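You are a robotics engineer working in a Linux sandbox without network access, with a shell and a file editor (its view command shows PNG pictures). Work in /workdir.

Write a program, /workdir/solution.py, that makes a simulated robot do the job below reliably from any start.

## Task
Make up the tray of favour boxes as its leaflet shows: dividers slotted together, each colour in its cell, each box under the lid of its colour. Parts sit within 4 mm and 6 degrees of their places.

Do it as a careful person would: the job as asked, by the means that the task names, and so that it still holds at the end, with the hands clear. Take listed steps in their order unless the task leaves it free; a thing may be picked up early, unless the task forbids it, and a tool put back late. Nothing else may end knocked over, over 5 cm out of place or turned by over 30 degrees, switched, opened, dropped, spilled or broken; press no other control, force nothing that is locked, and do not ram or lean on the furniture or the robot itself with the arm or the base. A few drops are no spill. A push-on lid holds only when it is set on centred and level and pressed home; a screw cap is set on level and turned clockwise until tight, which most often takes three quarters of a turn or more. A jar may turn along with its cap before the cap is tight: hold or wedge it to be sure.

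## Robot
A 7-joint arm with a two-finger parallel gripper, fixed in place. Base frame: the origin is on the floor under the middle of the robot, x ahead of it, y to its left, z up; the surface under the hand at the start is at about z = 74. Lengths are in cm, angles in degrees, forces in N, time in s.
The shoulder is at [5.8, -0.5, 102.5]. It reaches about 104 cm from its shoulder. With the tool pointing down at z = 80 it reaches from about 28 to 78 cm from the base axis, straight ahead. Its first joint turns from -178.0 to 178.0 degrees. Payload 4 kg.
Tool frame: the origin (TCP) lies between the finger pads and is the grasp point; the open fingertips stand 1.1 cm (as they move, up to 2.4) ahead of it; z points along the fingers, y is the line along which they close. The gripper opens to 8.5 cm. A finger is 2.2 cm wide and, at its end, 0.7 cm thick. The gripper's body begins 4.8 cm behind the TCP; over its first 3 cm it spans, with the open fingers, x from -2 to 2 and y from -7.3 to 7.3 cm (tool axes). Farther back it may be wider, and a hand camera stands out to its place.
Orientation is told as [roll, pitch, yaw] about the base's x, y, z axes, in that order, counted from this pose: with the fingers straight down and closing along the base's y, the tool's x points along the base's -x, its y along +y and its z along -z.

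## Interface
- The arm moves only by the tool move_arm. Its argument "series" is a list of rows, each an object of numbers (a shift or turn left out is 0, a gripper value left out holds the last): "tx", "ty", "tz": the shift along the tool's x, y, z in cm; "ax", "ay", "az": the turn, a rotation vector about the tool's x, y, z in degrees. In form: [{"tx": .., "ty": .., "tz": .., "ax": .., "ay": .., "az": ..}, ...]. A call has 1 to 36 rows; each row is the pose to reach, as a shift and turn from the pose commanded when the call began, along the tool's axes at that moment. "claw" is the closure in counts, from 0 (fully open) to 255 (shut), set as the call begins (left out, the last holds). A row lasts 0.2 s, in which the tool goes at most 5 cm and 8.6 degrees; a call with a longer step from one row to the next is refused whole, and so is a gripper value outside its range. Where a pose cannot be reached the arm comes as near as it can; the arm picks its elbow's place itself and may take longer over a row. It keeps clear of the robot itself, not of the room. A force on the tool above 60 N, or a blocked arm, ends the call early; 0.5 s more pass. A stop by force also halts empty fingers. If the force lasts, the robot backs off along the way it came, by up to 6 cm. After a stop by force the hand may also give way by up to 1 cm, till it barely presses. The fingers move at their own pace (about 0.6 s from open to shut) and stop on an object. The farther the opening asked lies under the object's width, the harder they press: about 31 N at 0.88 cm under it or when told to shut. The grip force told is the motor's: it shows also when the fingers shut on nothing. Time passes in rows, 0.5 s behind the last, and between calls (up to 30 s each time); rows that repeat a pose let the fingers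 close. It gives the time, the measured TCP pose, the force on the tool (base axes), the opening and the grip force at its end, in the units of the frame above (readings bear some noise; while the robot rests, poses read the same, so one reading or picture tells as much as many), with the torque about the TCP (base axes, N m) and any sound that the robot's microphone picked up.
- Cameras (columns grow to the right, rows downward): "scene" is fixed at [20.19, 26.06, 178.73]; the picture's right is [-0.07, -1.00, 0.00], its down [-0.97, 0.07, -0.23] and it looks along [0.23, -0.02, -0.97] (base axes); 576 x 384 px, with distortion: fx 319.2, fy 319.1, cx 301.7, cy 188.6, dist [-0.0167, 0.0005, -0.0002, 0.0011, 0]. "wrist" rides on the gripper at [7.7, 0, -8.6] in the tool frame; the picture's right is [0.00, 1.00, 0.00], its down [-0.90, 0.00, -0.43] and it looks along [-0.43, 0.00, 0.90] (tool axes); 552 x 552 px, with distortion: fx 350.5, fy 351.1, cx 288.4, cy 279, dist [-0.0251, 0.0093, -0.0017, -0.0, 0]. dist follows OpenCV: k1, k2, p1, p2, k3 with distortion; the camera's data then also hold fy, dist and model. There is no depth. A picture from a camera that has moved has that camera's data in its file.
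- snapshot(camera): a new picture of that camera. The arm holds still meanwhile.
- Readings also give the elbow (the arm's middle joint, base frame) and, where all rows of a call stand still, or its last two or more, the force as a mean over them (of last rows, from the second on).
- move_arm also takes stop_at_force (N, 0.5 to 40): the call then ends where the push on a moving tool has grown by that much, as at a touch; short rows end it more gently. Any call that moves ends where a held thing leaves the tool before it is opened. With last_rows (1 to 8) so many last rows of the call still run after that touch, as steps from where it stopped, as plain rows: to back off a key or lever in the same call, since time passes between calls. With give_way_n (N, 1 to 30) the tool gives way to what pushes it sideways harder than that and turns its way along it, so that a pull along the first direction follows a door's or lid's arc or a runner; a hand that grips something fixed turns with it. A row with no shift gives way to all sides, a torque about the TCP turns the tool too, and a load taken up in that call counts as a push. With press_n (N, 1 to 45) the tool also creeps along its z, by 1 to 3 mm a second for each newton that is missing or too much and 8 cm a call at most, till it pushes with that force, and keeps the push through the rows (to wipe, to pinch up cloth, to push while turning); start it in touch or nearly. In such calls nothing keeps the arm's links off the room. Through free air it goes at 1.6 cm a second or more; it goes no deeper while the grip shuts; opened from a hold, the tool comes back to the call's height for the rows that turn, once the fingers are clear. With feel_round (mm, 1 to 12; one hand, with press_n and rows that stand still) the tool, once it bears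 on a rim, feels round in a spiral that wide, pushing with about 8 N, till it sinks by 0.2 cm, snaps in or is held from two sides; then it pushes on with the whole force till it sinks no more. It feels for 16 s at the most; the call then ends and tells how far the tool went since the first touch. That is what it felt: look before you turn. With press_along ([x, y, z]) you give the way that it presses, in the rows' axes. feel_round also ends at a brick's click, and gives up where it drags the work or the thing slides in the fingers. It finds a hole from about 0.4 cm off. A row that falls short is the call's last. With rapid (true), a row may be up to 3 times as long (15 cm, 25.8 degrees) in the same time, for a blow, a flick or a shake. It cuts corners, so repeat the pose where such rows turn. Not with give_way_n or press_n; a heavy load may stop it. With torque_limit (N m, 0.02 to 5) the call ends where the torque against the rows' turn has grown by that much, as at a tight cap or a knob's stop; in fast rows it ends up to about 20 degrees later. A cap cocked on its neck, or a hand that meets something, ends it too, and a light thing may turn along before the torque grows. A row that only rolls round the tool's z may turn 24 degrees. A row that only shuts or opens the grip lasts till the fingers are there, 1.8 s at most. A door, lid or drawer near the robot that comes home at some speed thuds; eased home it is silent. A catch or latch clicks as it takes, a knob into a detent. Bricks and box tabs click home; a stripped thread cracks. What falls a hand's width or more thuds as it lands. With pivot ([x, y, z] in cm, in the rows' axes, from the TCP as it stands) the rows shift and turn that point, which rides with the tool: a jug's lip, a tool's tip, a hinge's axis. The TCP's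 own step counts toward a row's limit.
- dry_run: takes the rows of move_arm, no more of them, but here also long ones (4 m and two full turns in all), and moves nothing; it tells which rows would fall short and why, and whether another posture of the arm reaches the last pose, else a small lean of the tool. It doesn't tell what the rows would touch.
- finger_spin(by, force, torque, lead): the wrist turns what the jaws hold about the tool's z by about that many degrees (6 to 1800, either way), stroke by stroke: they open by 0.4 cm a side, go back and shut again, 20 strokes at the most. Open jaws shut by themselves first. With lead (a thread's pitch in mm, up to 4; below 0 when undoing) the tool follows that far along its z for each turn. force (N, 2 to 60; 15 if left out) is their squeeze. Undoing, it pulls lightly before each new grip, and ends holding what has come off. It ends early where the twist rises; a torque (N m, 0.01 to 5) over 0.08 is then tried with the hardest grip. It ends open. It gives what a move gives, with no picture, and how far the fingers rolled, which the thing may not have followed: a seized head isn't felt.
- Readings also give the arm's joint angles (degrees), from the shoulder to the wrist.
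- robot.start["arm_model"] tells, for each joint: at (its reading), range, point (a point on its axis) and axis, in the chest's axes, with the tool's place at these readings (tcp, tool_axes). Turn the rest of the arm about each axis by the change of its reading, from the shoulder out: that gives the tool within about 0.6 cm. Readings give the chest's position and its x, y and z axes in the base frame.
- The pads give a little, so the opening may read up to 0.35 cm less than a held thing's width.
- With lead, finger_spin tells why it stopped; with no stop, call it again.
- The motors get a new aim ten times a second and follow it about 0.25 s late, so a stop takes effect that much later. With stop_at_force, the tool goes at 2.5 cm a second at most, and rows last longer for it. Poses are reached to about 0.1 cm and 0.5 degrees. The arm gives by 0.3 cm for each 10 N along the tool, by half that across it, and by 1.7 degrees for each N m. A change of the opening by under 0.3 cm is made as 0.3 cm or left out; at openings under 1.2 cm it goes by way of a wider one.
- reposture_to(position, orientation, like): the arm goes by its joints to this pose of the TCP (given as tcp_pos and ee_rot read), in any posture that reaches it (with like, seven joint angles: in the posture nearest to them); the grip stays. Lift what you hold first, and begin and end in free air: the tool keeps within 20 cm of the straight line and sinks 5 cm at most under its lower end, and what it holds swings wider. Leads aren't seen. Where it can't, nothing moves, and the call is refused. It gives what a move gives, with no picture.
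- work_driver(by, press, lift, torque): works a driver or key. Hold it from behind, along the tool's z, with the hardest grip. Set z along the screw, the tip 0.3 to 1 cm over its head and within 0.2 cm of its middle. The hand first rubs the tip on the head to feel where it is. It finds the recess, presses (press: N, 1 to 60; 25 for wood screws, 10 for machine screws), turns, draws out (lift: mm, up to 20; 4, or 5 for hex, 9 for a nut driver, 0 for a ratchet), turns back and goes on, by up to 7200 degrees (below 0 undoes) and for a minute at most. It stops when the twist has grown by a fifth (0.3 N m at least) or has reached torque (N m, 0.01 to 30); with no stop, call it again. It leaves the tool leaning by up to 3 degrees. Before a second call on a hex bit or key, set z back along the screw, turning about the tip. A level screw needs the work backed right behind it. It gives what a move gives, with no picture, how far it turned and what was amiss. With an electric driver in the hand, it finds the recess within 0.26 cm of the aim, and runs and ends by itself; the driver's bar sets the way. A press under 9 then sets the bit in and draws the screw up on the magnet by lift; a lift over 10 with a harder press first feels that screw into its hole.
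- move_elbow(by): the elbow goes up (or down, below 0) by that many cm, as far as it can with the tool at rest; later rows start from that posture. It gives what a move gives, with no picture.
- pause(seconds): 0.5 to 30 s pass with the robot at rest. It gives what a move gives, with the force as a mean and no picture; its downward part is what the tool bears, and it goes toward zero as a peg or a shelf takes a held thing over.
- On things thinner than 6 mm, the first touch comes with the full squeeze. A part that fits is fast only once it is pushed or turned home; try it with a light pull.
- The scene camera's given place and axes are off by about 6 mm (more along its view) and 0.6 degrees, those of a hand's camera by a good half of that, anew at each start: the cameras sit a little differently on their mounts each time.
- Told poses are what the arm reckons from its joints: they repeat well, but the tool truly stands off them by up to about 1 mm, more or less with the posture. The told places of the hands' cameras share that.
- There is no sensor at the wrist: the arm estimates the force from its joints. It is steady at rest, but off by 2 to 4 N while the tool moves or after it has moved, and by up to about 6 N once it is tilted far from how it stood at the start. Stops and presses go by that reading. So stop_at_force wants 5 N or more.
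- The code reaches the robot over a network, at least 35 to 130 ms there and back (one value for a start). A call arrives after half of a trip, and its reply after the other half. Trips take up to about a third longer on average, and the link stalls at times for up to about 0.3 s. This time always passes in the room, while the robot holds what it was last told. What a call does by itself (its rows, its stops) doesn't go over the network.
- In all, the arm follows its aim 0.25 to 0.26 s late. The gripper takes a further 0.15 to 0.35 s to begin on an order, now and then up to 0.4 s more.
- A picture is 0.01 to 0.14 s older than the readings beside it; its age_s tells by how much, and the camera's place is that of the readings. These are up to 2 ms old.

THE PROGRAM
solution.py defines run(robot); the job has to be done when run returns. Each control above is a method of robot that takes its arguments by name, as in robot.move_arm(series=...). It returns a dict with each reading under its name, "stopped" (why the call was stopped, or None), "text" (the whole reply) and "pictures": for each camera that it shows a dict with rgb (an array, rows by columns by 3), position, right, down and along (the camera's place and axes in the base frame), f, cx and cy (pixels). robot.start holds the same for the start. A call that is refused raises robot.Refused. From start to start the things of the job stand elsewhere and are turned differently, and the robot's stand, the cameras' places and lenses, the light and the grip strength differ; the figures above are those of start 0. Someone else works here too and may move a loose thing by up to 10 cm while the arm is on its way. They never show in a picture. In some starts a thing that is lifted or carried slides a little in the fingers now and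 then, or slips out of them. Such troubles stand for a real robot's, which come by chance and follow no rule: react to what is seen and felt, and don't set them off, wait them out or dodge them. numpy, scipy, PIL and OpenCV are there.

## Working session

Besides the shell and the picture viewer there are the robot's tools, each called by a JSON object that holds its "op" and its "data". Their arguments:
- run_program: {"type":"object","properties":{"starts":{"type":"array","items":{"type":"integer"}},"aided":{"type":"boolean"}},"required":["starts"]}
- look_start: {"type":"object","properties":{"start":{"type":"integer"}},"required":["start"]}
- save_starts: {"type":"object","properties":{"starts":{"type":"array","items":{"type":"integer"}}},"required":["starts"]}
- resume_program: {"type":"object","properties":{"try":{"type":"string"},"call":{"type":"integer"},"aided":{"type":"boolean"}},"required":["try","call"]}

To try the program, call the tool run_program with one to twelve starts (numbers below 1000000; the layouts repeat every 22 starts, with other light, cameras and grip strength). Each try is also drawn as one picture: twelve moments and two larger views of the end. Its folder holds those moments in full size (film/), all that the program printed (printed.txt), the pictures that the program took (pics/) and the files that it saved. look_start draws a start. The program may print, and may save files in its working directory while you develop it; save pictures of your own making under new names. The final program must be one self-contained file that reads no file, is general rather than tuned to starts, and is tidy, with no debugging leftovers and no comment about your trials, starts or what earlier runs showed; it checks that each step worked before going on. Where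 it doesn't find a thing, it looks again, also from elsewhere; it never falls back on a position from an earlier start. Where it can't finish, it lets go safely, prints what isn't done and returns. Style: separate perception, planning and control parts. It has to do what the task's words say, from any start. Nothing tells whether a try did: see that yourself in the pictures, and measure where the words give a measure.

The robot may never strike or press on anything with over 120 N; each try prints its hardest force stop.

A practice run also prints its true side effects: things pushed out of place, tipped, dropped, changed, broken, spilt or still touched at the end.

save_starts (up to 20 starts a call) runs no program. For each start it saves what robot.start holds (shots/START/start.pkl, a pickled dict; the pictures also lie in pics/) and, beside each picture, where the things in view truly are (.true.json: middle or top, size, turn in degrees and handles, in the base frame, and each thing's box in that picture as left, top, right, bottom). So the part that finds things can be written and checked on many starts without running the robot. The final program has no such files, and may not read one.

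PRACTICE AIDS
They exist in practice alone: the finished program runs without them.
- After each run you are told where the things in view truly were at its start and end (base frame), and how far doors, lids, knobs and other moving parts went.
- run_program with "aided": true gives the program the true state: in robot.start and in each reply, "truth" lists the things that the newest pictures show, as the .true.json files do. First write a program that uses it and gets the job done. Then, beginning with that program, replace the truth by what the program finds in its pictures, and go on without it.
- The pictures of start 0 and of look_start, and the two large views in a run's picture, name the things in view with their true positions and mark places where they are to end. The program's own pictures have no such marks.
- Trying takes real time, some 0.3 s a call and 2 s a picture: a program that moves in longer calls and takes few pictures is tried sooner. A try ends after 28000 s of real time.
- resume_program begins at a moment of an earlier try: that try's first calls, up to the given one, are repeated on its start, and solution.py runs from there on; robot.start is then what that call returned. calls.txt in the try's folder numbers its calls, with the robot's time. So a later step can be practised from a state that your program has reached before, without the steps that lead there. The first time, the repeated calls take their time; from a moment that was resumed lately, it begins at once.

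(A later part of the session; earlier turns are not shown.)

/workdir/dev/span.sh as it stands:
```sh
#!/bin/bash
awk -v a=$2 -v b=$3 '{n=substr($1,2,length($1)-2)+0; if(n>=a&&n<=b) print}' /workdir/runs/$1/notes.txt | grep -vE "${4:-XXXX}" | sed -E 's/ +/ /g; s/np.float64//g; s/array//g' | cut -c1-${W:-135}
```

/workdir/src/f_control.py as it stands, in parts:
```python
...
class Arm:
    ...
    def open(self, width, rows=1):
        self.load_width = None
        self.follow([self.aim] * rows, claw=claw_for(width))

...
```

```bash
cd /workdir && cat dev/show.py && W=170 dev/span.sh 035_start202 80 200 'settle' | head -70
```

```text
exec(open('/workdir/dev/lib.py').read())
def load(run):
    C,S=pickle.load(open(glob.glob(f'/workdir/runs/{run}/log.pkl')[0],'rb')); return C,S
def view_at(C,S,k,mount=None):
    base=S[0].get('base',0) if S else 0
    r=C[k-1-base][2]; prev=[c[2] for c in C[:k-base] if 'tcp_pos' in c[2]][-1]
    return mkview(prev,r['pictures']['wrist'],S[0]['mount'] if S else np.zeros(6)),prev,r
if __name__=='__main__':
    C,S=load(sys.argv[1]); ims=[]
    for k in map(int,sys.argv[3:]):
        v,prev,r=view_at(C,S,k)
        im=np.ascontiguousarray(r['pictures']['wrist']['rgb'][...,::-1]); cv2.putText(im,str(k),(5,25),0,.8,(0,0,255),2); ims.append(im)
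        if os.environ.get('T'): print(k,[(t['name'],t['centre'],t['yaw'],t['tilt']) for t in r.get('truth') or [] if os.environ['T'] in t['name']])
    sheet(ims,int(sys.argv[2]))
[82] in hand sup 0.94 view 0.54 brown mis 0.6 at [47.9 23.66 80.14] yaw 135.6 d [ 0.04 -0.02 -0. ] r [0.03 0.02 0.17]
[82] tray sup 0.97 view 0.80 brown mis 0.3 at [49.75 25.52 74.01] yaw -134.7 d [-0.01 0.04 0.01] r [-0. -0. 0.07]
[82] long divider sup 0.50 view 0.95 brown mis 0.5 at [49.79 25.29 74.25] yaw -134.7 d [ 0.06 -0.22 -0. ] r [-0. -0. -0.01]
[84] loaded tray 0.83 [-0.06 -0.05 -0. ] -0.04 3 [0.47, 0.5, 0.78, 0.78, 0.83]
[86] in hand sup 0.94 view 0.54 brown mis 0.6 at [47.83 23.59 80.11] yaw 135.0 d [ 0.05 -0.02 -0. ] r [0.03 0.03 0.12]
[86] tray sup 0.97 view 0.80 brown mis 0.3 at [49.73 25.48 74. ] yaw -134.7 d [0.05 0.01 0. ] r [-0. -0. -0.04]
[86] long divider sup 0.51 view 0.97 brown mis 0.5 at [50.01 25.49 74.25] yaw -134.8 d [ 0.29 0.02 -0. ] r [-0. -0. 0.05]
[86] SETBACK second short divider the long divider is not where it should be
[89] in hand sup 1.00 view 0.54 brown mis 0.6 at [42.01 42.96 84.53] yaw -150.0 d [ 0.03 0.04 -0. ] r [-0.03 0.02 0.16]
[92] feel False [-0. 0.04 0.69] [-1.7, -0.8, 3.5]
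[93] feel False [0.02 0.06 0.68] [-2.4, -0.2, 3.7]
[106] loaded tray 0.76 [-0.03 0.01 -0.02] 0.05 3 [0.26, 0.31, 0.31, 0.34, 0.35, 0.39, 0.39, 0.42, 0.59, 0.61, 0.62, 0.64, 0.64, 0.71, 0.71, 0.71, 0.71, 0.76, 0.76, 0.76]
[106] seated long divider 0.36 [ 0.32 -0.46 -0.01] -0.08
[106] seated first short divider 0.65 [-0.09 -0.07 0.01] 0.64
[106] fallen 0.67 0.77
[106] slots 759 119
[106] fallen long divider 0.77 [48.79 26.37 74.47] 90.27
[106] second short divider sup 0.94 view 0.74 brown mis 0.4 at [41.89 42.94 74. ] yaw -150.1 d [-0.11 0.04 -0. ] r [ 0. 0. -0.13]
[106] second short divider sup 1.00 view 0.78 brown mis 0.5 at [41.96 43.03 74. ] yaw -150.2 d [-0.04 0.13 -0. ] r [ 0. 0. -0.19]
[106] second short divider sup 0.00 view 0.00 brown mis inf at [42.02 42.97 74. ] yaw -150.2 d [0.03 0.07 0. ] r [ 0. -0. -0.2]
[106] second short divider sup 1.00 view 0.00 brown mis inf at [42. 43.04 74. ] yaw -150.0 d [-0. 0.15 0. ] r [ 0. -0. 0.03]
[106] yellow box sup 0.99 view 0.71 yellow mis 0.7 at [32.2 31.65 74. ] yaw 35.5 d [ 0.01 -0.03 -0. ] r [0. 0. 0.35]
[106] yellow box sup 0.93 view 1.00 yellow mis 0.7 at [32.25 31.7 74. ] yaw 35.0 d [ 0.06 0.02 -0. ] r [ 0. -0. -0.16]
[106] yellow box sup 0.97 view 0.61 yellow mis 0.7 at [32.2 31.68 74. ] yaw 34.8 d [ 0.01 -0. -0. ] r [ 0. -0. -0.32]
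[106] yellow box sup 0.00 view 0.00 None mis inf at [32.19 31.68 74. ] yaw 35.1 d [0. 0. 0.] r [0. 0. 0.]
[106] blue box sup 0.91 view 1.00 blue mis 0.7 at [49.28 39.79 74. ] yaw 67.3 d [ 0.01 0.04 -0. ] r [-0. -0. 0.2]
[106] blue box sup 0.94 view 1.00 blue mis 0.5 at [49.26 39.82 74. ] yaw 66.9 d [-0.01 0.08 -0. ] r [-0. 0. -0.18]
[106] blue box sup 0.00 view 0.01 None mis inf at [49.72 39.88 74. ] yaw 57.6 d [ 0.45 0.14 -0. ] r [ 0. -0. -9.56]
[106] blue box sup 0.95 view 1.00 blue mis 0.3 at [49.28 39.77 74. ] yaw 67.0 d [ 0.01 0.02 -0. ] r [ 0. 0. -0.07]
[106] pink lid sup 0.98 view 1.00 pink mis 0.2 at [63.79 20.45 74. ] yaw 46.2 d [ 0. -0.07 0. ] r [ 0. -0. -0.04]
[106] pink lid sup 0.00 view 0.00 None mis inf at [63.79 20.51 74. ] yaw 46.2 d [0. 0. 0.] r [0. 0. 0.]
[106] pink lid sup 0.98 view 1.00 pink mis 0.2 at [63.82 20.51 74. ] yaw 46.0 d [ 0.03 -0. 0. ] r [-0. -0. -0.21]
[106] pink lid sup 0.99 view 1.00 pink mis 0.2 at [63.75 20.44 74. ] yaw 46.3 d [-0.04 -0.07 0. ] r [-0. -0. 0.06]
[106] blue lid sup 1.00 view 0.43 blue mis 0.3 at [59.16 10.82 74. ] yaw 74.9 d [ 0.02 -0.05 -0. ] r [-0. 0. -0.11]
[106] blue lid sup 1.00 view 0.34 None mis inf at [59.15 10.84 74. ] yaw 75.1 d [ 0.01 -0.03 0. ] r [-0. -0. 0.09]
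[106] blue lid sup 0.99 view 0.84 blue mis 0.4 at [59.16 10.86 74. ] yaw 75.0 d [ 0.01 -0.02 -0. ] r [ 0. -0. 0.07]
[106] blue lid sup 0.96 view 0.81 blue mis 0.6 at [59.09 10.82 74. ] yaw 74.9 d [-0.06 -0.05 -0. ] r [ 0. 0. -0.04]
[106] ===== long divider None
[108] long divider sup 0.94 view 0.45 brown mis 0.5 at [49.5 25.4 74.2] yaw -134.7 d [-0.07 -0.2 0. ] r [-0. 0. -0.]
[111] feel False [0.01 0.04 1.5 ] [-0.3, -0.1, 3.0]
[112] feel False [0.02 0.05 1.5 ] [0.3, 0.2, 2.9]
[113] feel True [0.01 0.02 0.04] [-0.6, 2.2, 3.9]
[113] SETBACK long divider the long divider had to be worked free
[123] loaded tray 0.89 [-0.26 -0.29 -0.02] 0.03 3 [0.34, 0.39, 0.39, 0.46, 0.46, 0.47, 0.48, 0.49, 0.52, 0.7, 0.73, 0.84, 0.84, 0.84, 0.84, 0.84, 0.84, 0.89, 0.89, 0.89]
[123] rack sup 0.66 view 0.76 brown mis 0.2 at [66.03 41.49 74. ] yaw 133.6 d [ 0.64 0.63 -0. ] r [-0. 0. 0.38]
[123] rack sup 0.83 view 0.23 brown mis 0.5 at [65.42 40.84 74. ] yaw 133.2 d [ 0.03 -0.02 0. ] r [ 0. -0. -0.01]
[123] rack sup 0.00 view 0.00 brown mis inf at [65.39 40.87 74. ] yaw 133.2 d [0. 0. 0.] r [0. 0. 0.]
[123] rack sup 0.67 view 0.87 brown mis 0.3 at [66.05 41.43 74. ] yaw 133.3 d [ 0.65 0.57 -0. ] r [-0. 0. 0.07]
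[123] seated long divider 0.35 [-0. -0.37 -0. ] 0.01
[123] seated first short divider 0.64 [ 0.23 -0.05 0.01] -1.63
[123] fallen 0.70 0.71
[123] slots 831 113
[123] fallen long divider 0.71 [48.53 26.04 74.52] 92.48
[123] second short divider sup 0.94 view 0.83 brown mis 0.4 at [41.88 42.97 74. ] yaw -150.1 d [-0.06 -0.04 -0. ] r [0. 0. 0.04]
[123] second short divider sup 1.00 view 0.96 brown mis 0.4 at [41.95 43.02 74. ] yaw -150.2 d [ 0.02 0.02 -0. ] r [ 0. 0. -0.05]
[123] second short divider sup 1.00 view 0.02 brown mis inf at [41.83 43.1 74. ] yaw -148.6 d [-0.1 0.1 -0. ] r [0. 0. 1.52]
[123] second short divider sup 0.98 view 0.30 brown mis 0.6 at [41.92 42.98 74. ] yaw -149.9 d [-0.02 -0.02 -0. ] r [0. 0. 0.24]
[123] yellow box sup 1.00 view 0.88 yellow mis 0.7 at [32.2 31.68 73.99] yaw 35.2 d [-0.01 0. -0. ] r [0. 0. 0.29]
[123] yellow box sup 0.94 view 1.00 yellow mis 0.7 at [32.22 31.69 73.99] yaw 35.2 d [ 0.01 0.02 -0. ] r [-0. -0. 0.24]
[123] yellow box sup 0.96 view 0.83 yellow mis 0.6 at [32.2 31.66 73.99] yaw 34.7 d [ 0. -0.02 -0. ] r [-0. -0. -0.18]
[123] yellow box sup 0.00 view 0.00 None mis inf at [32.2 31.68 73.99] yaw 34.9 d [0. 0. 0.] r [0. 0. 0.]
[123] blue box sup 0.90 view 1.00 blue mis 0.7 at [49.27 39.81 74. ] yaw 67.5 d [-0.01 0.02 -0. ] r [-0. -0. 0.36]
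[123] blue box sup 0.92 view 1.00 blue mis 0.5 at [49.26 39.81 74. ] yaw 66.9 d [-0.02 0.03 -0. ] r [-0. 0. -0.27]
[123] blue box sup 0.94 view 0.14 None mis inf at [49.3 39.76 74. ] yaw 66.3 d [ 0.02 -0.03 -0. ] r [ 0. -0. -0.81]
[123] blue box sup 0.97 view 1.00 blue mis 0.6 at [49.29 39.78 74. ] yaw 66.9 d [ 0. -0.01 -0. ] r [ 0. 0. -0.22]
[123] pink lid sup 0.99 view 1.00 pink mis 0.2 at [63.8 20.46 73.99] yaw 46.2 d [-0.01 -0.01 0. ] r [ 0. -0. 0.04]
[123] pink lid sup 0.00 view 0.00 None mis inf at [63.81 20.47 73.98] yaw 46.2 d [0. 0. 0.] r [0. 0. 0.]
[123] pink lid sup 0.99 view 1.00 pink mis 0.2 at [63.79 20.49 73.98] yaw 46.0 d [-0.03 0.02 0. ] r [-0. -0. -0.11]
[123] pink lid sup 0.98 view 1.00 pink mis 0.2 at [63.75 20.45 73.98] yaw 46.3 d [-0.06 -0.01 0. ] r [-0. -0. 0.11]
[123] blue lid sup 1.00 view 0.38 None mis inf at [59.16 10.84 74. ] yaw 74.9 d [0.01 0.01 0. ] r [0. 0. 0.02]
```

```bash
cd /workdir && grep -h "placed .*divider" runs/0[2-3][0-9]_*/notes.txt | sed -E 's/ +/ /g' | awk '{print $3, $0}' | sed -E 's/.*placed //' | python3 -c "
import sys,re
import numpy as np
rows=[]
for l in sys.stdin:
    m=re.findall(r'\[([^\]]*)\]',l)
    name=l.split('[')[0].strip()
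    z=float(m[1].split()[2]); f=float(m[2].split(',')[2])
    rows.append((name,z,f))
for n in sorted(set(r[0] for r in rows)):
    z=np.array([r[1] for r in rows if r[0]==n]); print(n,len(z),np.sort(z).round(2))
"
```

```text
first short divider 34 [-0.01  0.01  0.01  0.01  0.03  0.04  0.05  0.05  0.05  0.05  0.05  0.06
  0.06  0.06  0.06  0.06  0.07  0.08  0.08  0.08  0.08  0.08  0.09  0.09
  0.11  0.12  0.13  0.16  0.17  0.4   0.47  0.48  0.56  0.89]
long divider 38 [-0.02  0.01  0.01  0.03  0.03  0.03  0.03  0.03  0.03  0.04  0.04  0.05
  0.05  0.06  0.06  0.06  0.07  0.07  0.08  0.08  0.09  0.09  0.09  0.1
  0.1   0.1   0.1   0.1   0.11  0.11  0.12  0.13  0.14  0.16  0.17  0.17
  0.17  0.19]
second short divider 32 [0.   0.01 0.02 0.03 0.03 0.05 0.05 0.06 0.07 0.07 0.07 0.07 0.08 0.08
 0.08 0.08 0.08 0.08 0.09 0.09 0.1  0.1  0.11 0.11 0.11 0.12 0.12 0.13
 0.13 0.18 0.18 0.43]
```

```bash
cd /workdir && for f in runs/0[1-3][0-9]_*/notes.txt; do python3 - "$f" <<'E'
import sys,re
L=open(sys.argv[1]).read().split('\n')
for i,l in enumerate(L):
    if 'placed' in l and 'divider' in l:
        m=re.findall(r'\[([^\]]*)\]',l)
        try: z=float(m[2].split()[2])
        except Exception: continue
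        if z>0.25:
            print('##',sys.argv[1])
            for k in L[max(i-4,0):i+4]: print('   ',re.sub(' +',' ',k)[:150])
E
done
```

```text
## runs/012_start10/notes.txt
    [43] settle [ 0.05 -0.02 -0. ] 0.29
    [44] in hand long divider 0.4 21.3
    [44] in hand sup 0.97 view 0.43 brown mis 0.5 at [39.49 27.1 77.35] yaw -75.0 d [-0. 0.01 0. ] r [ 0. 0. -0.02]
    [47] lower 1.65 1.58 None [0.4, -0.1, 3.4] [ 0.05 -0.02 -1.57]
    [47] placed long divider 0.08 [ 0.02 -0.02 0.08] [0.4, -0.1, 3.4]
    [55] long divider sup 0.95 view 0.65 brown mis 0.5 at [39.59 26.84 74.25] yaw -74.8 d [-0.01 -0.01 0. ] r [ 0. -0. -0.04]
    [55] ===== first short divider
    [58] first short divider sup 1.00 view 1.00 brown mis 0.6 at [60.82 33.17 75. ] yaw 150.2 d [ 0.08 -0.06 -0. ] r [-0. -0. 0.03]
## runs/012_start10/notes.txt
    [67] settle [-0.01 0.02 -0. ] 0.07
    [68] in hand first short divider 0.4 21.4
    [68] in hand sup 1.00 view 0.54 brown mis 0.6 at [39.11 29.43 77.3 ] yaw -164.7 d [ 0. 0. -0.] r [-0. 0.01 0.01]
    [71] lower 1.65 1.68 None [0.6, 0.4, 3.1] [ 0.07 -0. -1.58]
    [71] placed first short divider 0.07 [ 0.07 -0. 0.07] [0.6, 0.4, 3.1]
    [79] first short divider sup 1.00 view 0.81 brown mis 0.5 at [38.96 29.46 74.25] yaw -164.7 d [ 0.07 0.03 -0. ] r [-0. 0. 0.02]
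    [79] ===== second short divider
    [81] second short divider sup 1.00 view 1.00 brown mis 0.6 at [62.71 36.45 75. ] yaw 150.0 d [ 0.05 -0.06 -0. ] r [-0. -0. -0.17]
## runs/012_start10/notes.txt
    [91] in hand second short divider 0.4 21.3
    [91] in hand sup 1.00 view 0.54 brown mis 0.7 at [40.53 24.27 77.22] yaw -164.6 d [-0. 0.01 -0. ] r [ 0.01 -0.01 -0.1 ]
    [94] STOP move_arm stopped in row 12: the force on the tool changed by as much as was asked; the commanded pose now lies on the row's line, as far alo
    [94] lower 1.65 1.53 stopped in row 12: the force on the tool changed by as much as was asked; the commanded pose now lies on the row's line, as far a
    [94] placed second short divider 0.09 [-0.01 0.02 0.09] [0.5, 0.9, 4.2]
    [102] second short divider sup 1.00 view 0.80 brown mis 0.5 at [40.36 24.23 74.25] yaw -165.0 d [ 0.06 0.05 -0. ] r [-0. 0. -0.3]
    [102] ===== red box
    [104] red box sup 1.00 view 1.00 red mis 0.5 at [29.71 48.65 73.99] yaw 52.2 d [ 0.03 0.06 -0.01] r [ 0. -0. 0.2]
## runs/012_start11/notes.txt
    [40] settle [-0.07 0.06 -0. ] 0.2
    [41] in hand long divider 0.4 20.1
    [41] in hand sup 0.94 view 0.43 brown mis 0.6 at [40.6 33.3 77.28] yaw 118.1 d [0.02 0.01 0. ] r [0.02 0.01 0.12]
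    [44] lower 1.65 1.58 None [-0.4, -0.3, 2.6] [ 0.04 0.01 -1.57]
    [44] placed long divider 0.08 [0.07 0.02 0.08] [-0.4, -0.3, 2.6]
    [52] long divider sup 0.98 view 0.62 brown mis 0.5 at [40.31 33.71 74.25] yaw 118.2 d [-0.06 0.18 -0. ] r [-0. -0. 0.06]
    [52] ===== first short divider
    [54] first short divider sup 1.00 view 1.00 brown mis 0.6 at [48.78 44.45 75. ] yaw 123.7 d [-0. -0.02 -0. ] r [ 0. 0. -0.12]
## runs/012_start11/notes.txt
    [63] settle [ 0.01 -0. 0. ] 0.16
    [64] in hand first short divider 0.4 20.3
    [64] in hand sup 0.90 view 0.54 brown mis 0.7 at [38.9 35.75 77.25] yaw 28.1 d [ 0. -0. -0.] r [-0.04 0.02 -0.05]
    [67] lower 1.65 1.58 None [-1.4, -0.7, 1.3] [-0.02 -0.01 -1.57]
    [67] placed first short divider 0.08 [-0.02 -0.01 0.08] [-1.4, -0.7, 1.3]
    [75] first short divider sup 1.00 view 0.83 brown mis 0.5 at [39.14 35.97 74.25] yaw 27.9 d [ 0.03 0.09 -0. ] r [-0. -0. -0.19]
    [75] ===== second short divider
    [77] second short divider sup 0.93 view 1.00 brown mis 0.7 at [51.92 46.62 75. ] yaw 123.8 d [-0.02 0.06 0. ] r [-0. -0. -0.04]
## runs/012_start11/notes.txt
    [87] in hand second short divider 0.4 20.2
    [87] in hand sup 0.92 view 0.54 brown mis 0.6 at [41.42 30.94 77.26] yaw 28.0 d [-0. -0. -0.] r [-0.04 0.02 -0.06]
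    [90] STOP move_arm stopped in row 12: the force on the tool changed by as much as was asked; the commanded pose now lies on the row's line, as far alo
    [90] lower 1.65 1.56 stopped in row 12: the force on the tool changed by as much as was asked; the commanded pose now lies on the row's line, as far a
    [90] placed second short divider 0.07 [-0.01 0.01 0.07] [0.6, 0.1, 0.6]
    [98] second short divider sup 1.00 view 0.81 brown mis 0.4 at [41.68 31.18 74.25] yaw 27.9 d [ 0.04 0.07 -0. ] r [-0. -0. -0.36]
    [98] ===== red box
    [100] red box sup 0.98 view 1.00 red mis 0.5 at [12.96 57.6 74. ] yaw 74.9 d [ 0.04 -0.05 -0. ] r [ 0. -0. 0.01]
## runs/012_start3/notes.txt
    [41] in hand long divider 0.4 38.7
    [41] in hand sup 0.92 view 0.43 brown mis 0.6 at [38.17 31.43 77.25] yaw 39.7 d [-0.01 0.01 0. ] r [ 0. -0.01 -0.16]
    [44] STOP move_arm stopped in row 12: the force on the tool changed by as much as was asked; the commanded pose now lies on the row's line, as far alo
    [44] lower 1.65 1.59 stopped in row 12: the force on the tool changed by as much as was asked; the commanded pose now lies on the row's line, as far a
    [44] placed long divider 0.05 [ 0.01 -0.04 0.05] [0.5, 0.9, 1.7]
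    [52] long divider sup 0.99 view 0.65 brown mis 0.3 at [38.36 31.47 74.25] yaw 39.9 d [-0.06 -0.08 -0. ] r [-0. -0. 0.17]
    [52] ===== first short divider
    [54] first short divider sup 1.00 view 1.00 brown mis 0.5 at [46.34 42.93 75. ] yaw 129.0 d [-0.05 -0.07 -0. ] r [ 0. 0. -0.07]
## runs/012_start3/notes.txt
    [64] settle [ 0.01 -0.01 0. ] 0.14
    [65] in hand first short divider 0.4 38.9
    [65] in hand sup 1.00 view 0.54 brown mis 0.6 at [36.45 29.51 77.24] yaw 129.8 d [ 0. -0. -0.] r [-0.02 -0.01 0.02]
    [68] lower 1.65 1.57 None [0.8, 1.0, 0.5] [ 0.01 0.02 -1.61]
    [68] placed first short divider 0.04 [0.01 0.02 0.04] [0.8, 1.0, 0.5]
    [76] first short divider sup 1.00 view 0.76 brown mis 0.5 at [36.35 29.91 74.25] yaw 129.5 d [ 0.03 0.18 -0. ] r [ 0. -0. -0.2]
    [76] ===== second short divider
    [78] second short divider sup 0.96 view 1.00 brown mis 0.4 at [49.3 45.34 75. ] yaw 129.0 d [-0.08 -0.02 0. ] r [-0. -0. -0.05]
## runs/012_start5/notes.txt
    [41] settle [-0.03 -0.03 0. ] 0.26
    [42] in hand long divider 0.41 39.8
    [42] in hand sup 0.96 view 0.43 brown mis 0.7 at [50.22 15.45 77.22] yaw -83.6 d [-0.01 0.01 0. ] r [ 0.01 0.01 -0.09]
    [45] lower 1.65 1.6 None [0.8, -0.5, 3.4] [ 0.06 -0.01 -1.57]
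    [45] placed long divider 0.08 [ 0.06 -0.01 0.08] [0.8, -0.5, 3.4]
    [53] long divider sup 0.97 view 0.66 brown mis 0.5 at [50.21 15.19 74.25] yaw -83.2 d [-0.02 -0.01 0. ] r [-0. 0. 0.09]
    [53] ===== first short divider
    [56] first short divider sup 1.00 view 1.00 brown mis 0.6 at [60.5 25.33 75. ] yaw 121.7 d [ 0.1 -0.1 -0. ] r [-0. -0. 0.09]
## runs/012_start5/notes.txt
    [65] settle [ 0.03 0.02 -0. ] 0.24
    [66] in hand first short divider 0.41 40.3
    [66] in hand sup 0.97 view 0.57 brown mis 0.6 at [50.12 17.92 77.32] yaw -173.2 d [-0. -0. -0.] r [-0.01 0.04 0.07]
    [69] lower 1.65 1.6 None [-1.3, -1.9, 4.2] [ 0.02 0.01 -1.58]
    [69] placed first short divider 0.07 [0.02 0.01 0.07] [-1.3, -1.9, 4.2]
    [77] first short divider sup 0.96 view 0.85 brown mis 0.5 at [49.85 17.82 74.25] yaw -173.2 d [-0.1 -0.06 0. ] r [ 0. -0. 0.23]
    [77] ===== second short divider
    [79] second short divider sup 1.00 view 1.00 brown mis 0.7 at [63.72 27.29 75. ] yaw 121.8 d [ 0.05 -0.08 -0. ] r [-0. -0. 0.04]
## runs/012_start5/notes.txt
    [88] settle [-0.03 0.02 -0. ] 0.29
    [89] in hand second short divider 0.41 39.9
    [89] in hand sup 0.97 view 0.54 brown mis 0.7 at [50.78 12.5 77.38] yaw -173.2 d [ 0. 0.01 -0. ] r [ 0.01 -0.01 -0.1 ]
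    [92] lower 1.65 1.59 None [0.5, -1.5, 2.8] [ 0.01 0. -1.56]
    [92] placed second short divider 0.09 [0.01 0. 0.09] [0.5, -1.5, 2.8]
    [100] second short divider sup 0.98 view 0.85 brown mis 0.5 at [50.51 12.46 74.25] yaw -173.5 d [-0.05 -0.01 0. ] r [ 0. 0. -0.17]
    [100] ===== red box
    [102] red box sup 0.92 view 1.00 red mis 0.8 at [57.36 41.17 73.99] yaw 71.1 d [-0.04 -0.01 -0.01] r [ 0. -0. 0.83]
## runs/012_start6/notes.txt
    [88] settle [-0.02 -0. -0. ] 0.29
    [89] in hand second short divider 0.4 36.1
    [89] in hand sup 1.00 view 0.54 brown mis 0.6 at [52.62 29.03 77.25] yaw -134.5 d [ 0. -0.01 -0. ] r [-0.03 0.03 -0.03]
    [92] lower 1.65 1.66 None [-0.1, 0.4, 0.6] [-0.01 -0.01 -1.61]
    [92] placed second short divider 0.04 [-0.01 -0.01 0.04] [-0.1, 0.4, 0.6]
    [100] second short divider sup 1.00 view 0.85 brown mis 0.5 at [52.46 28.93 74.25] yaw -134.7 d [-0.01 0.06 -0. ] r [-0. 0. -0.38]
    [100] ===== red box
    [102] red box sup 0.95 view 1.00 red mis 0.6 at [46.87 63.49 74. ] yaw 39.1 d [ 0.05 -0.05 0. ] r [ 0. -0. -0.05]
## runs/012_start7/notes.txt
    [43] settle [-0.03 -0.03 -0. ] 0.25
    [44] in hand long divider 0.4 32.7
    [44] in hand sup 0.96 view 0.43 brown mis 0.5 at [37.72 46.74 77.27] yaw -59.1 d [0. 0.03 0. ] r [-0.02 0.01 0.14]
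    [47] lower 1.65 1.62 None [-0.1, 0.2, 1.2] [ 0.04 -0.02 -1.6 ]
    [47] placed long divider 0.05 [ 0.04 -0.02 0.05] [-0.1, 0.2, 1.2]
    [55] long divider sup 0.98 view 0.62 brown mis 0.4 at [37.82 46.74 74.25] yaw -58.7 d [-0.02 0.27 -0. ] r [ 0. -0. 0.33]
    [55] ===== first short divider
    [58] first short divider sup 1.00 view 1.00 brown mis 0.6 at [56.27 35.87 75. ] yaw 133.2 d [-0.01 -0.03 -0. ] r [-0. -0. -0.07]
## runs/012_start7/notes.txt
    [69] settle [ 0.04 -0.05 -0. ] 0.21
    [70] in hand first short divider 0.4 33.3
    [70] in hand sup 1.00 view 0.54 brown mis 0.6 at [36.64 49.02 77.26] yaw -149.0 d [ 0. -0. -0.] r [ 0.01 0.04 -0.02]
    [73] lower 1.65 1.56 None [-1.4, -0.6, 2.1] [ 0.04 0.02 -1.58]
    [73] placed first short divider 0.07 [0.01 0.04 0.07] [-1.4, -0.6, 2.1]
    [81] first short divider sup 1.00 view 0.76 brown mis 0.4 at [36.41 48.88 74.25] yaw -149.0 d [-0.01 0.01 -0. ] r [-0. 0. 0.05]
    [81] ===== second short divider
    [83] second short divider sup 0.98 view 1.00 brown mis 0.6 at [59.03 38.47 75. ] yaw 133.3 d [-0.03 -0.04 -0. ] r [-0. -0. -0.02]
## runs/012_start7/notes.txt
    [94] settle [ 0. -0.05 0. ] 0.2
    [95] in hand second short divider 0.4 33.4
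    [95] in hand sup 1.00 view 0.54 brown mis 0.5 at [39.53 44.38 77.18] yaw -149.0 d [ 0. 0. -0.] r [ 0.03 0. -0.02]
    [98] lower 1.65 1.62 None [-0.4, -0.3, 1.5] [-0. -0.03 -1.61]
    [98] placed second short divider 0.04 [-0. -0.03 0.04] [-0.4, -0.3, 1.5]
    [106] second short divider sup 1.00 view 0.78 brown mis 0.5 at [39.41 44.22 74.25] yaw -148.9 d [ 0.11 0.01 -0. ] r [-0. 0. 0.21]
    [106] ===== red box
    [108] red box sup 0.98 view 1.00 red mis 0.6 at [48.22 31.57 73.99] yaw 22.2 d [ 0.03 -0.03 -0.01] r [ 0. -0. -0.01]
## runs/012_start8/notes.txt
    [65] settle [ 0.01 -0.11 -0. ] 0.3
    [66] in hand first short divider 0.41 40.9
    [66] in hand sup 1.00 view 0.54 brown mis 0.6 at [47.28 24.34 77.25] yaw 37.1 d [-0. -0. -0.] r [-0.03 0.04 -0.01]
    [69] lower 1.65 1.62 None [0.0, -0.8, 2.9] [ 0.07 -0.06 -1.61]
    [69] placed first short divider 0.04 [ 0.03 -0.03 0.04] [0.0, -0.8, 2.9]
    [77] first short divider sup 1.00 view 0.81 brown mis 0.6 at [47.53 24.47 74.25] yaw 36.7 d [ 0.08 0.07 -0. ] r [-0. -0. -0.33]
    [77] ===== second short divider
    [79] second short divider sup 1.00 view 1.00 brown mis 0.5 at [60.61 36.65 75. ] yaw 118.1 d [-0.03 0.01 0. ] r [-0. -0. -0.08]
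## runs/012_start8/notes.txt
    [90] settle [0.03 0.02 0. ] 0.3
    [91] in hand second short divider 0.41 40.9
    [91] in hand sup 1.00 view 0.54 brown mis 0.7 at [50.62 19.92 77.21] yaw 37.0 d [-0. -0. -0.] r [-0.03 0.03 -0.02]
    [94] lower 1.65 1.56 None [1.7, 0.6, 0.9] [ 0.09 -0.06 -1.61]
    [94] placed second short divider 0.04 [ 0.07 -0.05 0.04] [1.7, 0.6, 0.9]
    [102] second short divider sup 1.00 view 0.80 brown mis 0.6 at [50.88 20.05 74.25] yaw 36.8 d [ 0.13 -0.01 -0. ] r [-0. -0. 0.03]
    [102] ===== red box
    [104] red box sup 0.99 view 1.00 red mis 0.5 at [37.94 39.8 74. ] yaw 60.2 d [ 0.01 0.02 -0. ] r [-0. 0. -0.15]
## runs/012_start9/notes.txt
    [46] in hand long divider 0.4 16.5
    [46] in hand sup 0.96 view 0.43 brown mis 0.6 at [49.08 8.52 77.26] yaw 140.2 d [ 0.01 -0.01 0. ] r [-0. 0. 0.02]
    [49] STOP move_arm stopped in row 12: the force on the tool changed by as much as was asked; the commanded pose now lies on the row's line, as far alo
    [49] lower 1.65 1.59 stopped in row 12: the force on the tool changed by as much as was asked; the commanded pose now lies on the row's line, as far a
    [49] placed long divider 0.07 [ 0.04 -0.06 0.07] [-0.3, -0.7, 2.6]
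    [57] long divider sup 0.96 view 0.65 brown mis 0.5 at [48.93 8.69 74.25] yaw 140.4 d [0.02 0. 0. ] r [ 0. 0. -0.01]
    [57] ===== first short divider
    [59] first short divider sup 1.00 view 1.00 brown mis 0.6 at [60.49 26.86 75. ] yaw 149.3 d [ 0.05 -0.01 -0. ] r [-0. -0. 0.09]
## runs/012_start9/notes.txt
    [69] in hand first short divider 0.4 16.8
    [69] in hand sup 0.98 view 0.54 brown mis 0.6 at [46.92 10.58 77.25] yaw -129.5 d [ 0. -0. -0.] r [-0.02 0.02 -0.02]
    [72] STOP move_arm stopped in row 12: the force on the tool changed by as much as was asked; the commanded pose now lies on the row's line, as far alo
    [72] lower 1.65 1.56 stopped in row 12: the force on the tool changed by as much as was asked; the commanded pose now lies on the row's line, as far a
    [72] placed first short divider 0.06 [ 0.04 -0.02 0.06] [0.2, -0.7, 1.6]
    [80] first short divider sup 1.00 view 0.80 brown mis 0.5 at [46.9 10.49 74.25] yaw -129.7 d [0.08 0.07 0. ] r [-0. 0. -0.16]
    [80] ===== second short divider
    [82] second short divider sup 1.00 view 1.00 brown mis 0.5 at [62.42 30.12 75. ] yaw 149.3 d [ 0.06 -0.04 -0. ] r [-0. -0. 0.01]
## runs/012_start9/notes.txt
    [91] settle [-0.02 0.03 0. ] 0.16
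    [92] in hand second short divider 0.4 16.5
    [92] in hand sup 0.97 view 0.54 brown mis 0.6 at [51.14 7.1 77.17] yaw -129.5 d [-0. 0. -0.] r [-0. 0. -0.03]
    [95] lower 1.65 1.61 None [1.4, 0.3, 3.3] [ 0.05 -0.05 -1.6 ]
    [95] placed second short divider 0.05 [ 0.05 -0.05 0.05] [1.4, 0.3, 3.3]
    [103] second short divider sup 0.99 view 0.85 brown mis 0.6 at [51. 6.96 74.25] yaw -129.5 d [0.01 0.03 0. ] r [-0. 0. -0.09]
    [103] ===== red box
    [105] red box sup 0.90 view 1.00 red mis 0.6 at [39.04 35.09 73.99] yaw 60.3 d [-0.04 -0.01 -0.01] r [-0. 0. -0.63]
## runs/013_start12/notes.txt
    [40] settle [ 0.01 -0.05 0. ] 0.23
    [41] in hand long divider 0.4 17.2
    [41] in hand sup 0.97 view 0.43 brown mis 0.6 at [41.19 35.36 77.26] yaw -42.2 d [-0. -0. 0.] r [-0. -0. 0.03]
    [44] lower 1.65 1.56 None [0.0, -1.7, 1.7] [-0.01 -0.02 -1.59]
    [44] placed long divider 0.06 [-0.01 0.01 0.06] [0.0, -1.7, 1.7]
    [52] long divider sup 0.97 view 0.66 brown mis 0.4 at [41.45 35.18 74.25] yaw -42.1 d [0.07 0.01 0. ] r [-0. 0. 0.05]
    [55] first short divider sup 1.00 view 1.00 brown mis 0.5 at [46.4 45.01 75. ] yaw 126.3 d [-0.08 0.04 0. ] r [-0. -0. 0.12]
    [57] settle [-0.05 -0.02 0. ] 0.17
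## runs/013_start12/notes.txt
    [67] in hand first short divider 0.4 17.3
    [67] in hand sup 0.98 view 0.57 brown mis 0.6 at [39.15 36.93 77.23] yaw 48.1 d [-0.01 -0. -0. ] r [-0.02 0.01 -0.03]
< truncated lines 193-201 >
... second short divider 0.4 17.2
    [92] in hand sup 1.00 view 0.54 brown mis 0.5 at [43.1 33.24 77.27] yaw 48.2 d [-0. -0. -0.] r [-0.03 0.03 0.01]
    [95] lower 1.65 1.65 None [-0.3, -0.7, 1.3] [ 0.02 -0.01 -1.61]
    [95] placed second short divider 0.04 [0.01 0.02 0.04] [-0.3, -0.7, 1.3]
    [103] second short divider sup 0.99 view 0.87 brown mis 0.5 at [43.25 33.32 74.25] yaw 48.1 d [-0. -0.02 -0. ] r [ 0. -0. -0.1]
    [105] red box sup 1.00 view 1.00 red mis 0.7 at [31.4 47.39 73.99] yaw 77.4 d [ 0. -0.04 -0.01] r [ 0. -0. -0.03]
    [107] settle [0. 0.07 0. ] 0.24
## runs/013_start13/notes.txt
    [40] settle [-0. 0. -0.] 0.21
    [41] in hand long divider 0.39 23.2
    [41] in hand sup 0.93 view 0.41 brown mis 0.5 at [44.32 29.83 77.22] yaw -44.7 d [-0.01 -0.01 0. ] r [-0. -0.01 0.09]
    [44] lower 1.65 1.52 None [-1.8, -0.4, 3.6] [ 0.02 0.01 -1.57]
    [44] placed long divider 0.08 [0.02 0.01 0.08] [-1.8, -0.4, 3.6]
    [52] long divider sup 0.97 view 0.66 brown mis 0.5 at [44.5 29.7 74.25] yaw -44.5 d [-0. -0.02 0. ] r [0. 0. 0.42]
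    [55] first short divider sup 1.00 view 1.00 brown mis 0.7 at [54.26 40.98 75. ] yaw 125.5 d [ 0.02 0.03 -0. ] r [0. 0. 0.09]
    [57] settle [0.01 0.04 0. ] 0.28
## runs/013_start13/notes.txt
    [64] settle [-0.04 0. 0. ] 0.19
    [65] in hand first short divider 0.39 23.0
    [65] in hand sup 1.00 view 0.57 brown mis 0.6 at [42.42 31.37 77.17] yaw 45.0 d [-0. 0. -0.] r [-0.01 0.01 -0.07]
    [68] lower 1.65 1.57 None [-0.8, 0.4, 2.5] [-0.03 -0.08 -1.6 ]
    [68] placed first short divider 0.05 [-0.03 -0.08 0.05] [-0.8, 0.4, 2.5]
    [76] first short divider sup 0.97 view 0.83 brown mis 0.6 at [42.61 31.54 74.25] yaw 45.1 d [ 0.05 -0.07 0. ] r [-0. 0. 0.02]
    [78] second short divider sup 0.99 view 1.00 brown mis 0.5 at [57.3 43.24 75. ] yaw 125.4 d [-0.01 0.07 -0. ] r [ 0. 0. -0.]
    [80] settle [-0.07 0.05 0. ] 0.11
## runs/013_start13/notes.txt
    [90] settle [ 0.06 0.02 -0. ] 0.19
    [91] in hand second short divider 0.39 23.2
    [91] in hand sup 0.98 view 0.54 brown mis 0.6 at [46.22 27.42 77.27] yaw 45.4 d [-0.01 -0. -0. ] r [-0.02 0.02 -0.04]
    [94] lower 1.65 1.51 None [-1.1, -0.1, 1.5] [ 0.06 -0.02 -1.55]
    [94] placed second short divider 0.1 [ 0.03 -0.02 0.1 ] [-1.1, -0.1, 1.5]
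    [102] second short divider sup 0.96 view 0.85 brown mis 0.7 at [46.44 27.59 74.25] yaw 45.4 d [ 0.03 -0.09 0. ] r [-0. 0. 0.07]
    [104] red box sup 0.96 view 1.00 red mis 0.6 at [30.52 39.69 73.99] yaw 52.3 d [-0.06 0.05 -0.01] r [ 0. -0. 1.06]
    [106] settle [-0.01 0. 0. ] 0.35
## runs/013_start14/notes.txt
    [41] in hand long divider 0.38 20.2
    [41] in hand sup 0.84 view 0.41 brown mis 0.5 at [48.76 20.32 77.26] yaw -135.4 d [ 0.01 -0.01 0.01] r [ 0.01 -0.01 0.13]
    [44] STOP move_arm stopped in row 12: the force on the tool changed by as much as was asked; the commanded pose now lies on the row's line, as far alo
    [44] lower 1.65 1.52 stopped in row 12: the force on the tool changed by as much as was asked; the commanded pose now lies on the row's line, as far a
    [44] placed long divider 0.06 [ 0.03 -0.03 0.06] [1.2, -1.5, 2.8]
    [52] long divider sup 0.97 view 0.65 brown mis 0.5 at [48.56 20.09 74.25] yaw -135.5 d [ 0.06 -0.06 -0. ] r [-0. 0. -0.03]
    [54] first short divider sup 0.97 view 1.00 brown mis 0.6 at [54.84 32.03 75. ] yaw 133.9 d [-0.03 -0.12 0. ] r [0. 0. 0.03]
    [56] settle [-0.11 0. -0. ] 0.15
## runs/013_start14/notes.txt
    [66] settle [ 0.01 -0.01 -0. ] 0.18
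    [67] in hand first short divider 0.38 21.2
    [67] in hand sup 1.00 view 0.54 brown mis 0.7 at [50.62 21.81 77.22] yaw 134.5 d [-0. -0.01 0. ] r [ 0.01 -0.03 0.13]
    [70] lower 1.65 1.57 None [0.6, -1.0, 0.7] [ 0.06 -0. -1.61]
    [70] placed first short divider 0.04 [0.04 0.03 0.04] [0.6, -1.0, 0.7]
    [78] first short divider sup 1.00 view 0.76 brown mis 0.6 at [50.46 21.93 74.25] yaw 134.6 d [ 0.01 -0.07 -0. ] r [-0. 0. 0.16]
    [80] second short divider sup 1.00 view 1.00 brown mis 0.6 at [57.56 34.6 75. ] yaw 133.9 d [-0.06 -0.18 0. ] r [0. 0. 0.01]
    [82] settle [-0.02 0. -0. ] 0.24
## runs/013_start16/notes.txt
    [39] in hand long divider 0.41 23.1
    [39] in hand sup 0.96 view 0.43 brown mis 0.6 at [45.12 17.53 77.26] yaw 81.1 d [-0.02 -0.02 0. ] r [-0.01 -0. -0.12]
    [42] STOP move_arm stopped in row 12: the force on the tool changed by as much as was asked; the commanded pose now lies on the row's line, as far alo
    [42] lower 1.65 1.66 stopped in row 12: the force on the tool changed by as much as was asked; the commanded pose now lies on the row's line, as far a
    [42] placed long divider 0.06 [ 0.11 -0.04 0.06] [-0.2, -1.0, 1.4]
    [50] long divider sup 0.99 view 0.65 brown mis 0.4 at [45.14 17.68 74.25] yaw 81.1 d [ 0.01 -0.06 -0. ] r [-0. 0. -0.3]
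    [52] first short divider sup 0.99 view 1.00 brown mis 0.6 at [64.55 19.6 75. ] yaw 90.8 d [0.06 0.2 0. ] r [-0. -0. -0.12]
    [54] settle [-0.09 0.01 -0. ] 0.23
## runs/013_start18/notes.txt
    [39] settle [ 0.01 0. -0. ] 0.4
    [40] in hand long divider 0.41 21.5
    [40] in hand sup 0.92 view 0.41 brown mis 0.5 at [48.87 24.48 77.26] yaw -33.8 d [-0. 0. -0.] r [ 0.02 0.03 -0.01]
    [43] lower 1.65 1.59 None [-0.7, 0.9, 0.5] [-0.03 -0.04 -1.59]
    [43] placed long divider 0.06 [-0.03 -0.04 0.06] [-0.7, 0.9, 0.5]
    [51] long divider sup 0.96 view 0.65 brown mis 0.4 at [49.07 24.35 74.25] yaw -33.6 d [-0.03 -0.06 -0. ] r [-0. 0. 0.01]
    [54] first short divider sup 1.00 view 1.00 brown mis 0.6 at [51. 41.97 75. ] yaw 119.3 d [-0.01 0.08 -0. ] r [-0. -0. -0.05]
    [56] settle [ 0.01 -0.03 -0. ] 0.13
## runs/013_start18/notes.txt
    [63] settle [-0.02 -0.03 -0. ] 0.18
    [64] in hand first short divider 0.41 21.7
    [64] in hand sup 1.00 view 0.54 brown mis 0.6 at [46.79 25.57 77.24] yaw 56.5 d [ 0. -0. -0.] r [ 0. -0. -0.03]
    [67] lower 1.65 1.59 None [1.2, -1.3, 0.9] [-0.02 0.02 -1.61]
    [67] placed first short divider 0.04 [-0.02 0.02 0.04] [1.2, -1.3, 0.9]
    [75] first short divider sup 0.97 view 0.87 brown mis 0.5 at [46.84 25.87 74.25] yaw 56.5 d [-0.05 0.07 -0. ] r [-0. 0. 0.1]
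    [77] second short divider sup 1.00 view 1.00 brown mis 0.6 at [54.32 43.81 75. ] yaw 119.3 d [0.02 0.02 0. ] r [-0. -0. -0.08]
    [79] settle [-0. -0.01 0. ] 0.24
## runs/015_start2/notes.txt
    [144] in hand sup 0.98 view 0.54 brown mis 0.6 at [45.91 17.98 77.27] yaw 127.2 d [-0.05 0.04 -0.01] r [-0.01 -0.01 -0.01]
    [145] feel True [ 0.02 -0.03 0.03] [-0.1, 0.3, 0.0]
    [145] CHAOS second short divider 4 12
    [148] feel False [ 0.02 -0.03 0.73] [0.6, 0.6, -0.2]
    [148] placed second short divider [-1. 0. 0.] 0.0 [-0.02 0.03 0.73] [0.6, 0.6, -0.2]
    [154] second short divider sup 0.97 view 0.81 brown mis 0.6 at [45.65 18.27 74.22] yaw 127.4 d [-0.15 0.13 -0. ] r [0. 0. 0.12]
    [154] ===== red box (0, array([-128.04, 0. , -0. ]), np.float64(6.1))
    [156] red box sup 0.98 view 1.00 red mis 0.6 at [35.1 40.46 73.99] yaw 51.4 d [-0. 0.11 -0.01] r [ 0. -0. -0.6]
## runs/015_start20/notes.txt
    [78] settle [-0. -0.04 -0. ] 0.17
    [79] in hand sup 1.00 view 0.54 brown mis 0.6 at [40.27 26.45 77.29] yaw -141.5 d [ 0.03 -0.02 -0. ] r [-0.07 0. 0.11]
    [80] feel True [-0.03 0.01 0.01] [0.2, 1.3, -1.4]
    [81] feel False [0.07 0.03 0.92] [0.4, 0.8, -1.1]
    [81] placed second short divider [-1. 0. 0.] 0.0 [0.07 0.03 0.92] [0.4, 0.8, -1.1]
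    [87] second short divider sup 1.00 view 0.87 brown mis 0.6 at [40.12 26.28 74.28] yaw -142.3 d [ 0.02 0.03 -0. ] r [-0. 0. -0.75]
    [87] ===== red box (0, array([-122.5, 0. , 0. ]), np.float64(6.1))
    [89] red box sup 0.99 view 1.00 red mis 0.6 at [19.09 46.89 73.99] yaw 58.3 d [ 0.28 -0.05 -0.01] r [ 0. -0. 0.78]
## runs/015_start4/notes.txt
    [61] settle [-0.04 -0. -0. ] 0.24
    [62] in hand sup 0.97 view 0.54 brown mis 0.6 at [52.08 27.11 77.27] yaw 135.1 d [-0.05 -0.02 -0. ] r [0.01 0.02 0.12]
    [63] feel True [ 0.07 0.03 -0.05] [0.3, -0.8, 0.4]
    [64] feel False [ 0.07 -0. 0.9 ] [1.6, -0.5, 0.6]
    [64] placed first short divider [-1. 0. 0.] 0.0 [ 0.07 -0.01 0.9 ] [1.6, -0.5, 0.6]
    [70] first short divider sup 0.99 view 0.83 brown mis 0.4 at [51.89 27.43 74.26] yaw 135.1 d [0.08 0.1 0. ] r [ 0. -0. 0.07]
    [70] ===== second short divider (0, array([133.18, -0. , -2. ]), 1.7)
    [72] second short divider sup 1.00 view 1.00 brown mis 0.6 at [65.58 40.75 75. ] yaw 133.2 d [-0.01 -0.12 0. ] r [ 0. -0. 0.01]
## runs/017_start33/notes.txt
    [77] in hand sup 0.98 view 0.57 brown mis 0.6 at [41.97 31.08 77.28] yaw 28.2 d [ 0.02 0.04 -0. ] r [-0. 0.01 -0.09]
    [78] feel True [ 0.04 -0.03 0. ] [1.7, -0.5, 1.5]
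    [78] CHAOS second short divider 5 12
    [81] feel False [0.07 0.01 0.51] [2.0, -0.2, 0.6]
    [81] placed second short divider [-1. 0. 0.] 0.0 [0.07 0.01 0.51] [2.0, -0.2, 0.6]
    [87] loaded tray 0.95 [ 0. -0.05 0.01] -0.01 4 
    [87] second short divider sup 0.99 view 0.85 brown mis 0.5 at [41.69 31. 74.25] yaw 28.3 d [ 0.01 -0. 0. ] r [-0. 0. 0.23]
    [87] ===== red box (0, array([-105.04, -0. , 0. ]), np.float64(6.1))
## runs/017_start42/notes.txt
    [100] settle [-0.01 0.03 0. ] 0.17
    [101] in hand sup 1.00 view 0.54 brown mis 0.5 at [40.79 26.12 77.21] yaw -141.9 d [-0.02 -0. -0. ] r [ 0.02 -0.01 -0.09]
    [102] feel True [ 0.02 -0.06 0.05] [-1.2, 0.4, 1.9]
    [103] feel False [0.07 0.03 0.88] [1.3, -0.2, 1.3]
    [103] placed second short divider [-1. 0. 0.] 0.0 [0.02 0. 0.88] [1.3, -0.2, 1.3]
    [109] loaded tray 0.81 [ 0.03 -0.02 -0.02] 0.25 4 
    [109] second short divider sup 1.00 view 0.78 brown mis 0.5 at [40.68 26.13 74.25] yaw -141.7 d [ 0.1 0.13 -0. ] r [-0. -0. -0.16]
    [109] ===== red box (0, array([-122.89, 0. , 0. ]), np.float64(6.1))
## runs/018_start50/notes.txt
    [86] settle [0.01 0.04 0. ] 0.1
    [87] in hand sup 1.00 view 0.54 brown mis 0.6 at [48.91 32.86 77.29] yaw -134.5 d [-0. -0.05 -0. ] r [-0.01 0.02 -0.06]
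    [88] feel True [-0.12 -0.1 0.05] [0.6, 2.6, 1.6]
    [89] feel False [-0.11 -0.02 0.96] [2.3, 2.9, 1.7]
    [89] placed first short divider [-1. 0. 0.] 0.0 [-0.08 0.02 0.96] [2.3, 2.9, 1.7]
    [95] loaded tray 0.91 [-0.12 -0.06 -0.02] -0.15 3 
    [95] first short divider sup 0.97 view 0.87 brown mis 0.5 at [48.5 32.66 74.25] yaw -133.9 d [-0.09 -0.04 -0. ] r [-0. -0. 0.74]
    [95] ===== second short divider (0, array([128.74, 0. , 0. ]), 1.7)
## runs/018_start58/notes.txt
    [78] settle [-0.03 -0.06 0. ] 0.12
    [79] in hand sup 0.99 view 0.54 brown mis 0.6 at [46.87 18.34 77.26] yaw 134.5 d [ 0. -0.01 -0. ] r [ 0.02 0.01 -0.02]
    [80] feel True [0.01 0. 0. ] [0.5, 0.5, 0.8]
    [81] feel False [-0.08 -0.05 0.89] [1.0, -0.6, 1.3]
    [81] placed second short divider [-1. 0. 0.] 0.0 [-0.03 -0.04 0.89] [1.0, -0.6, 1.3]
    [87] loaded tray 0.84 [-0.16 0.07 0. ] -0.49 4 
    [87] second short divider sup 0.99 view 0.81 brown mis 0.5 at [46.53 18.58 74.25] yaw 134.4 d [ 0.06 0.02 -0. ] r [-0. 0. 0.39]
    [87] ===== red box (0, array([-132.17, -0. , 0. ]), np.float64(6.1))
## runs/020_start66/notes.txt
    [122] in hand sup 0.90 view 0.57 brown mis 0.7 at [43.49 17.78 77.31] yaw -179.1 d [ 0.04 -0.03 -0. ] r [-0. 0.01 -0.01]
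    [123] feel True [ 0.1 0.01 -0.06] [1.2, 0.8, 0.5]
    [124] feel False [ 0.05 -0.06 0.4 ] [1.4, 0.2, 2.4]
    [125] feel False [ 0.06 -0.03 0.4 ] [1.2, -0.4, 1.4]
    [125] placed first short divider [1. 0. 0.] 0.0 [ 0.05 -0.02 0.4 ] [1.2, -0.4, 1.4]
    [131] loaded tray 0.75 [0.12 0.04 0.01] -0.47 3 
    [131] first short divider sup 0.95 view 0.91 brown mis 0.6 at [43.74 17.98 74.25] yaw -179.7 d [-0.08 0.14 0. ] r [ 0. 0. -0.29]
    [131] ===== second short divider (0, array([128.77, -0. , 0. ]), 1.7)
## runs/020_start66/notes.txt
    [144] in hand sup 0.90 view 0.54 brown mis 0.7 at [44.19 12.67 77.22] yaw -179.5 d [-0.04 -0.02 -0.01] r [ 0. 0.02 -0.01]
    [145] feel True [ 0.01 -0.02 -0.05] [0.1, -0.3, 0.5]
    [146] feel False [ 0.13 -0.05 0.43] [0.3, 0.3, 2.3]
    [147] feel False [ 0.13 -0.02 0.43] [1.4, 1.0, 1.2]
    [147] placed second short divider [-1. 0. 0.] 0.0 [ 0.11 -0. 0.43] [1.4, 1.0, 1.2]
    [153] loaded tray 0.64 [ 0.12 0.15 -0.01] 0.28 4 
    [153] second short divider sup 0.91 view 0.85 brown mis 0.7 at [43.75 12.78 74.25] yaw -179.8 d [-0.27 0. 0. ] r [ 0. 0. -0.73]
    [153] ===== red box (0, array([-142.21, -0. , -0. ]), np.float64(6.1))
## runs/020_start87/notes.txt
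    [111] feel True [ 0.05 -0.11 0.02] [-0.2, -1.5, -0.6]
    [111] CHAOS first short divider 3 12
    [114] feel False [ 0.1 -0.07 0.89] [0.2, -0.8, -0.1]
    [115] feel False [ 0.11 -0.07 0.89] [-0.1, -1.1, 0.0]
    [115] placed first short divider [1. 0. 0.] 0.0 [ 0.07 -0.01 0.89] [-0.1, -1.1, 0.0]
    [121] loaded tray 0.89 [ 0.17 0.03 -0.01] -0.19 3 
    [121] first short divider sup 1.00 view 0.80 brown mis 0.5 at [38.26 30.86 74.25] yaw 175.6 d [ 0.04 -0.05 -0. ] r [-0. 0. 0.57]
    [121] ===== second short divider (0, array([138.87, -0. , 0. ]), 1.7)
## runs/022_start55/notes.txt
    [58] feel True [-0.04 -0.02 -0. ] [-1.2, 0.2, 0.0]
    [59] feel False [0.04 0.02 0.91] [0.9, 0.8, 0.8]
    [60] feel False [-0. 0.01 0.47] [0.7, -0.1, 1.4]
    [61] feel False [-0. 0.02 0.47] [0.4, 0.3, 0.9]
    [61] placed first short divider [-1. 0. 0.] 0.0 [-0.01 0.01 0.47] [0.4, 0.3, 0.9]
    [67] loaded tray 0.65 [-0.23 -0.09 0.03] 0.49 3 
    [67] first short divider sup 0.69 view 0.74 brown mis 0.3 at [39.07 35.31 74.25] yaw 28.5 d [ 0.33 -0.35 0. ] r [ 0. -0. -0.2]
    [67] SETBACK first short divider the first short divider is not where it should be
## runs/022_start64/notes.txt
    [63] in hand sup 0.97 view 0.54 brown mis 0.6 at [37.2 30.45 77.24] yaw -141.6 d [-0.04 -0.02 -0.01] r [-0.01 0. 0.05]
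    [64] feel True [-0.02 -0.02 -0.02] [-0.4, 0.1, 0.5]
    [65] feel False [ 0. -0.02 0.62] [-0.5, -0.2, 1.1]
    [66] feel False [0.04 0.04 0.56] [-0.5, -0.6, 0.5]
    [66] placed first short divider [-1. 0. 0.] 0.0 [0.02 0.02 0.56] [-0.5, -0.6, 0.5]
    [72] loaded tray 0.78 [-0.03 0.03 0.01] -0.25 3 
    [72] first short divider sup 1.00 view 0.80 brown mis 0.5 at [37.06 30.4 74.25] yaw -141.7 d [ 0.05 -0.01 0. ] r [0. 0. 0.35]
    [72] ===== second short divider (0, array([147.71, -0. , -0. ]), 1.7)
## runs/035_start202/notes.txt
    [65] in hand sup 1.00 view 0.54 brown mis 0.6 at [51.44 27.5 77.11] yaw 135.2 d [ 0.04 -0.01 -0. ] r [0.04 0.02 0.13]
    [66] feel True [ 0.01 0.06 -0.18] [-0.9, 0.1, 1.2]
    [67] feel False [0.02 0.03 0.48] [-0.1, -0.9, 2.7]
    [68] feel False [0.03 0.03 0.48] [-0.5, 0.5, 2.4]
    [68] placed first short divider [1. 0. 0.] 0.0 [0.03 0.04 0.48] [-0.5, 0.5, 2.4]
    [74] loaded tray 0.68 [ 0.06 0.1 -0. ] 0.14 3 
    [74] first short divider sup 0.91 view 0.83 brown mis 0.5 at [51.63 27.5 74.25] yaw 134.3 d [-0.03 0.1 0. ] r [ 0. 0. -1.02]
    [74] ===== second short divider (0, array([133.21, 0. , -2. ]), 1.7)
```

```bash
cd /workdir && python3 dev/show.py 035_start202 3 60 65 74 82 84 86
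```

```text
(no output)
```

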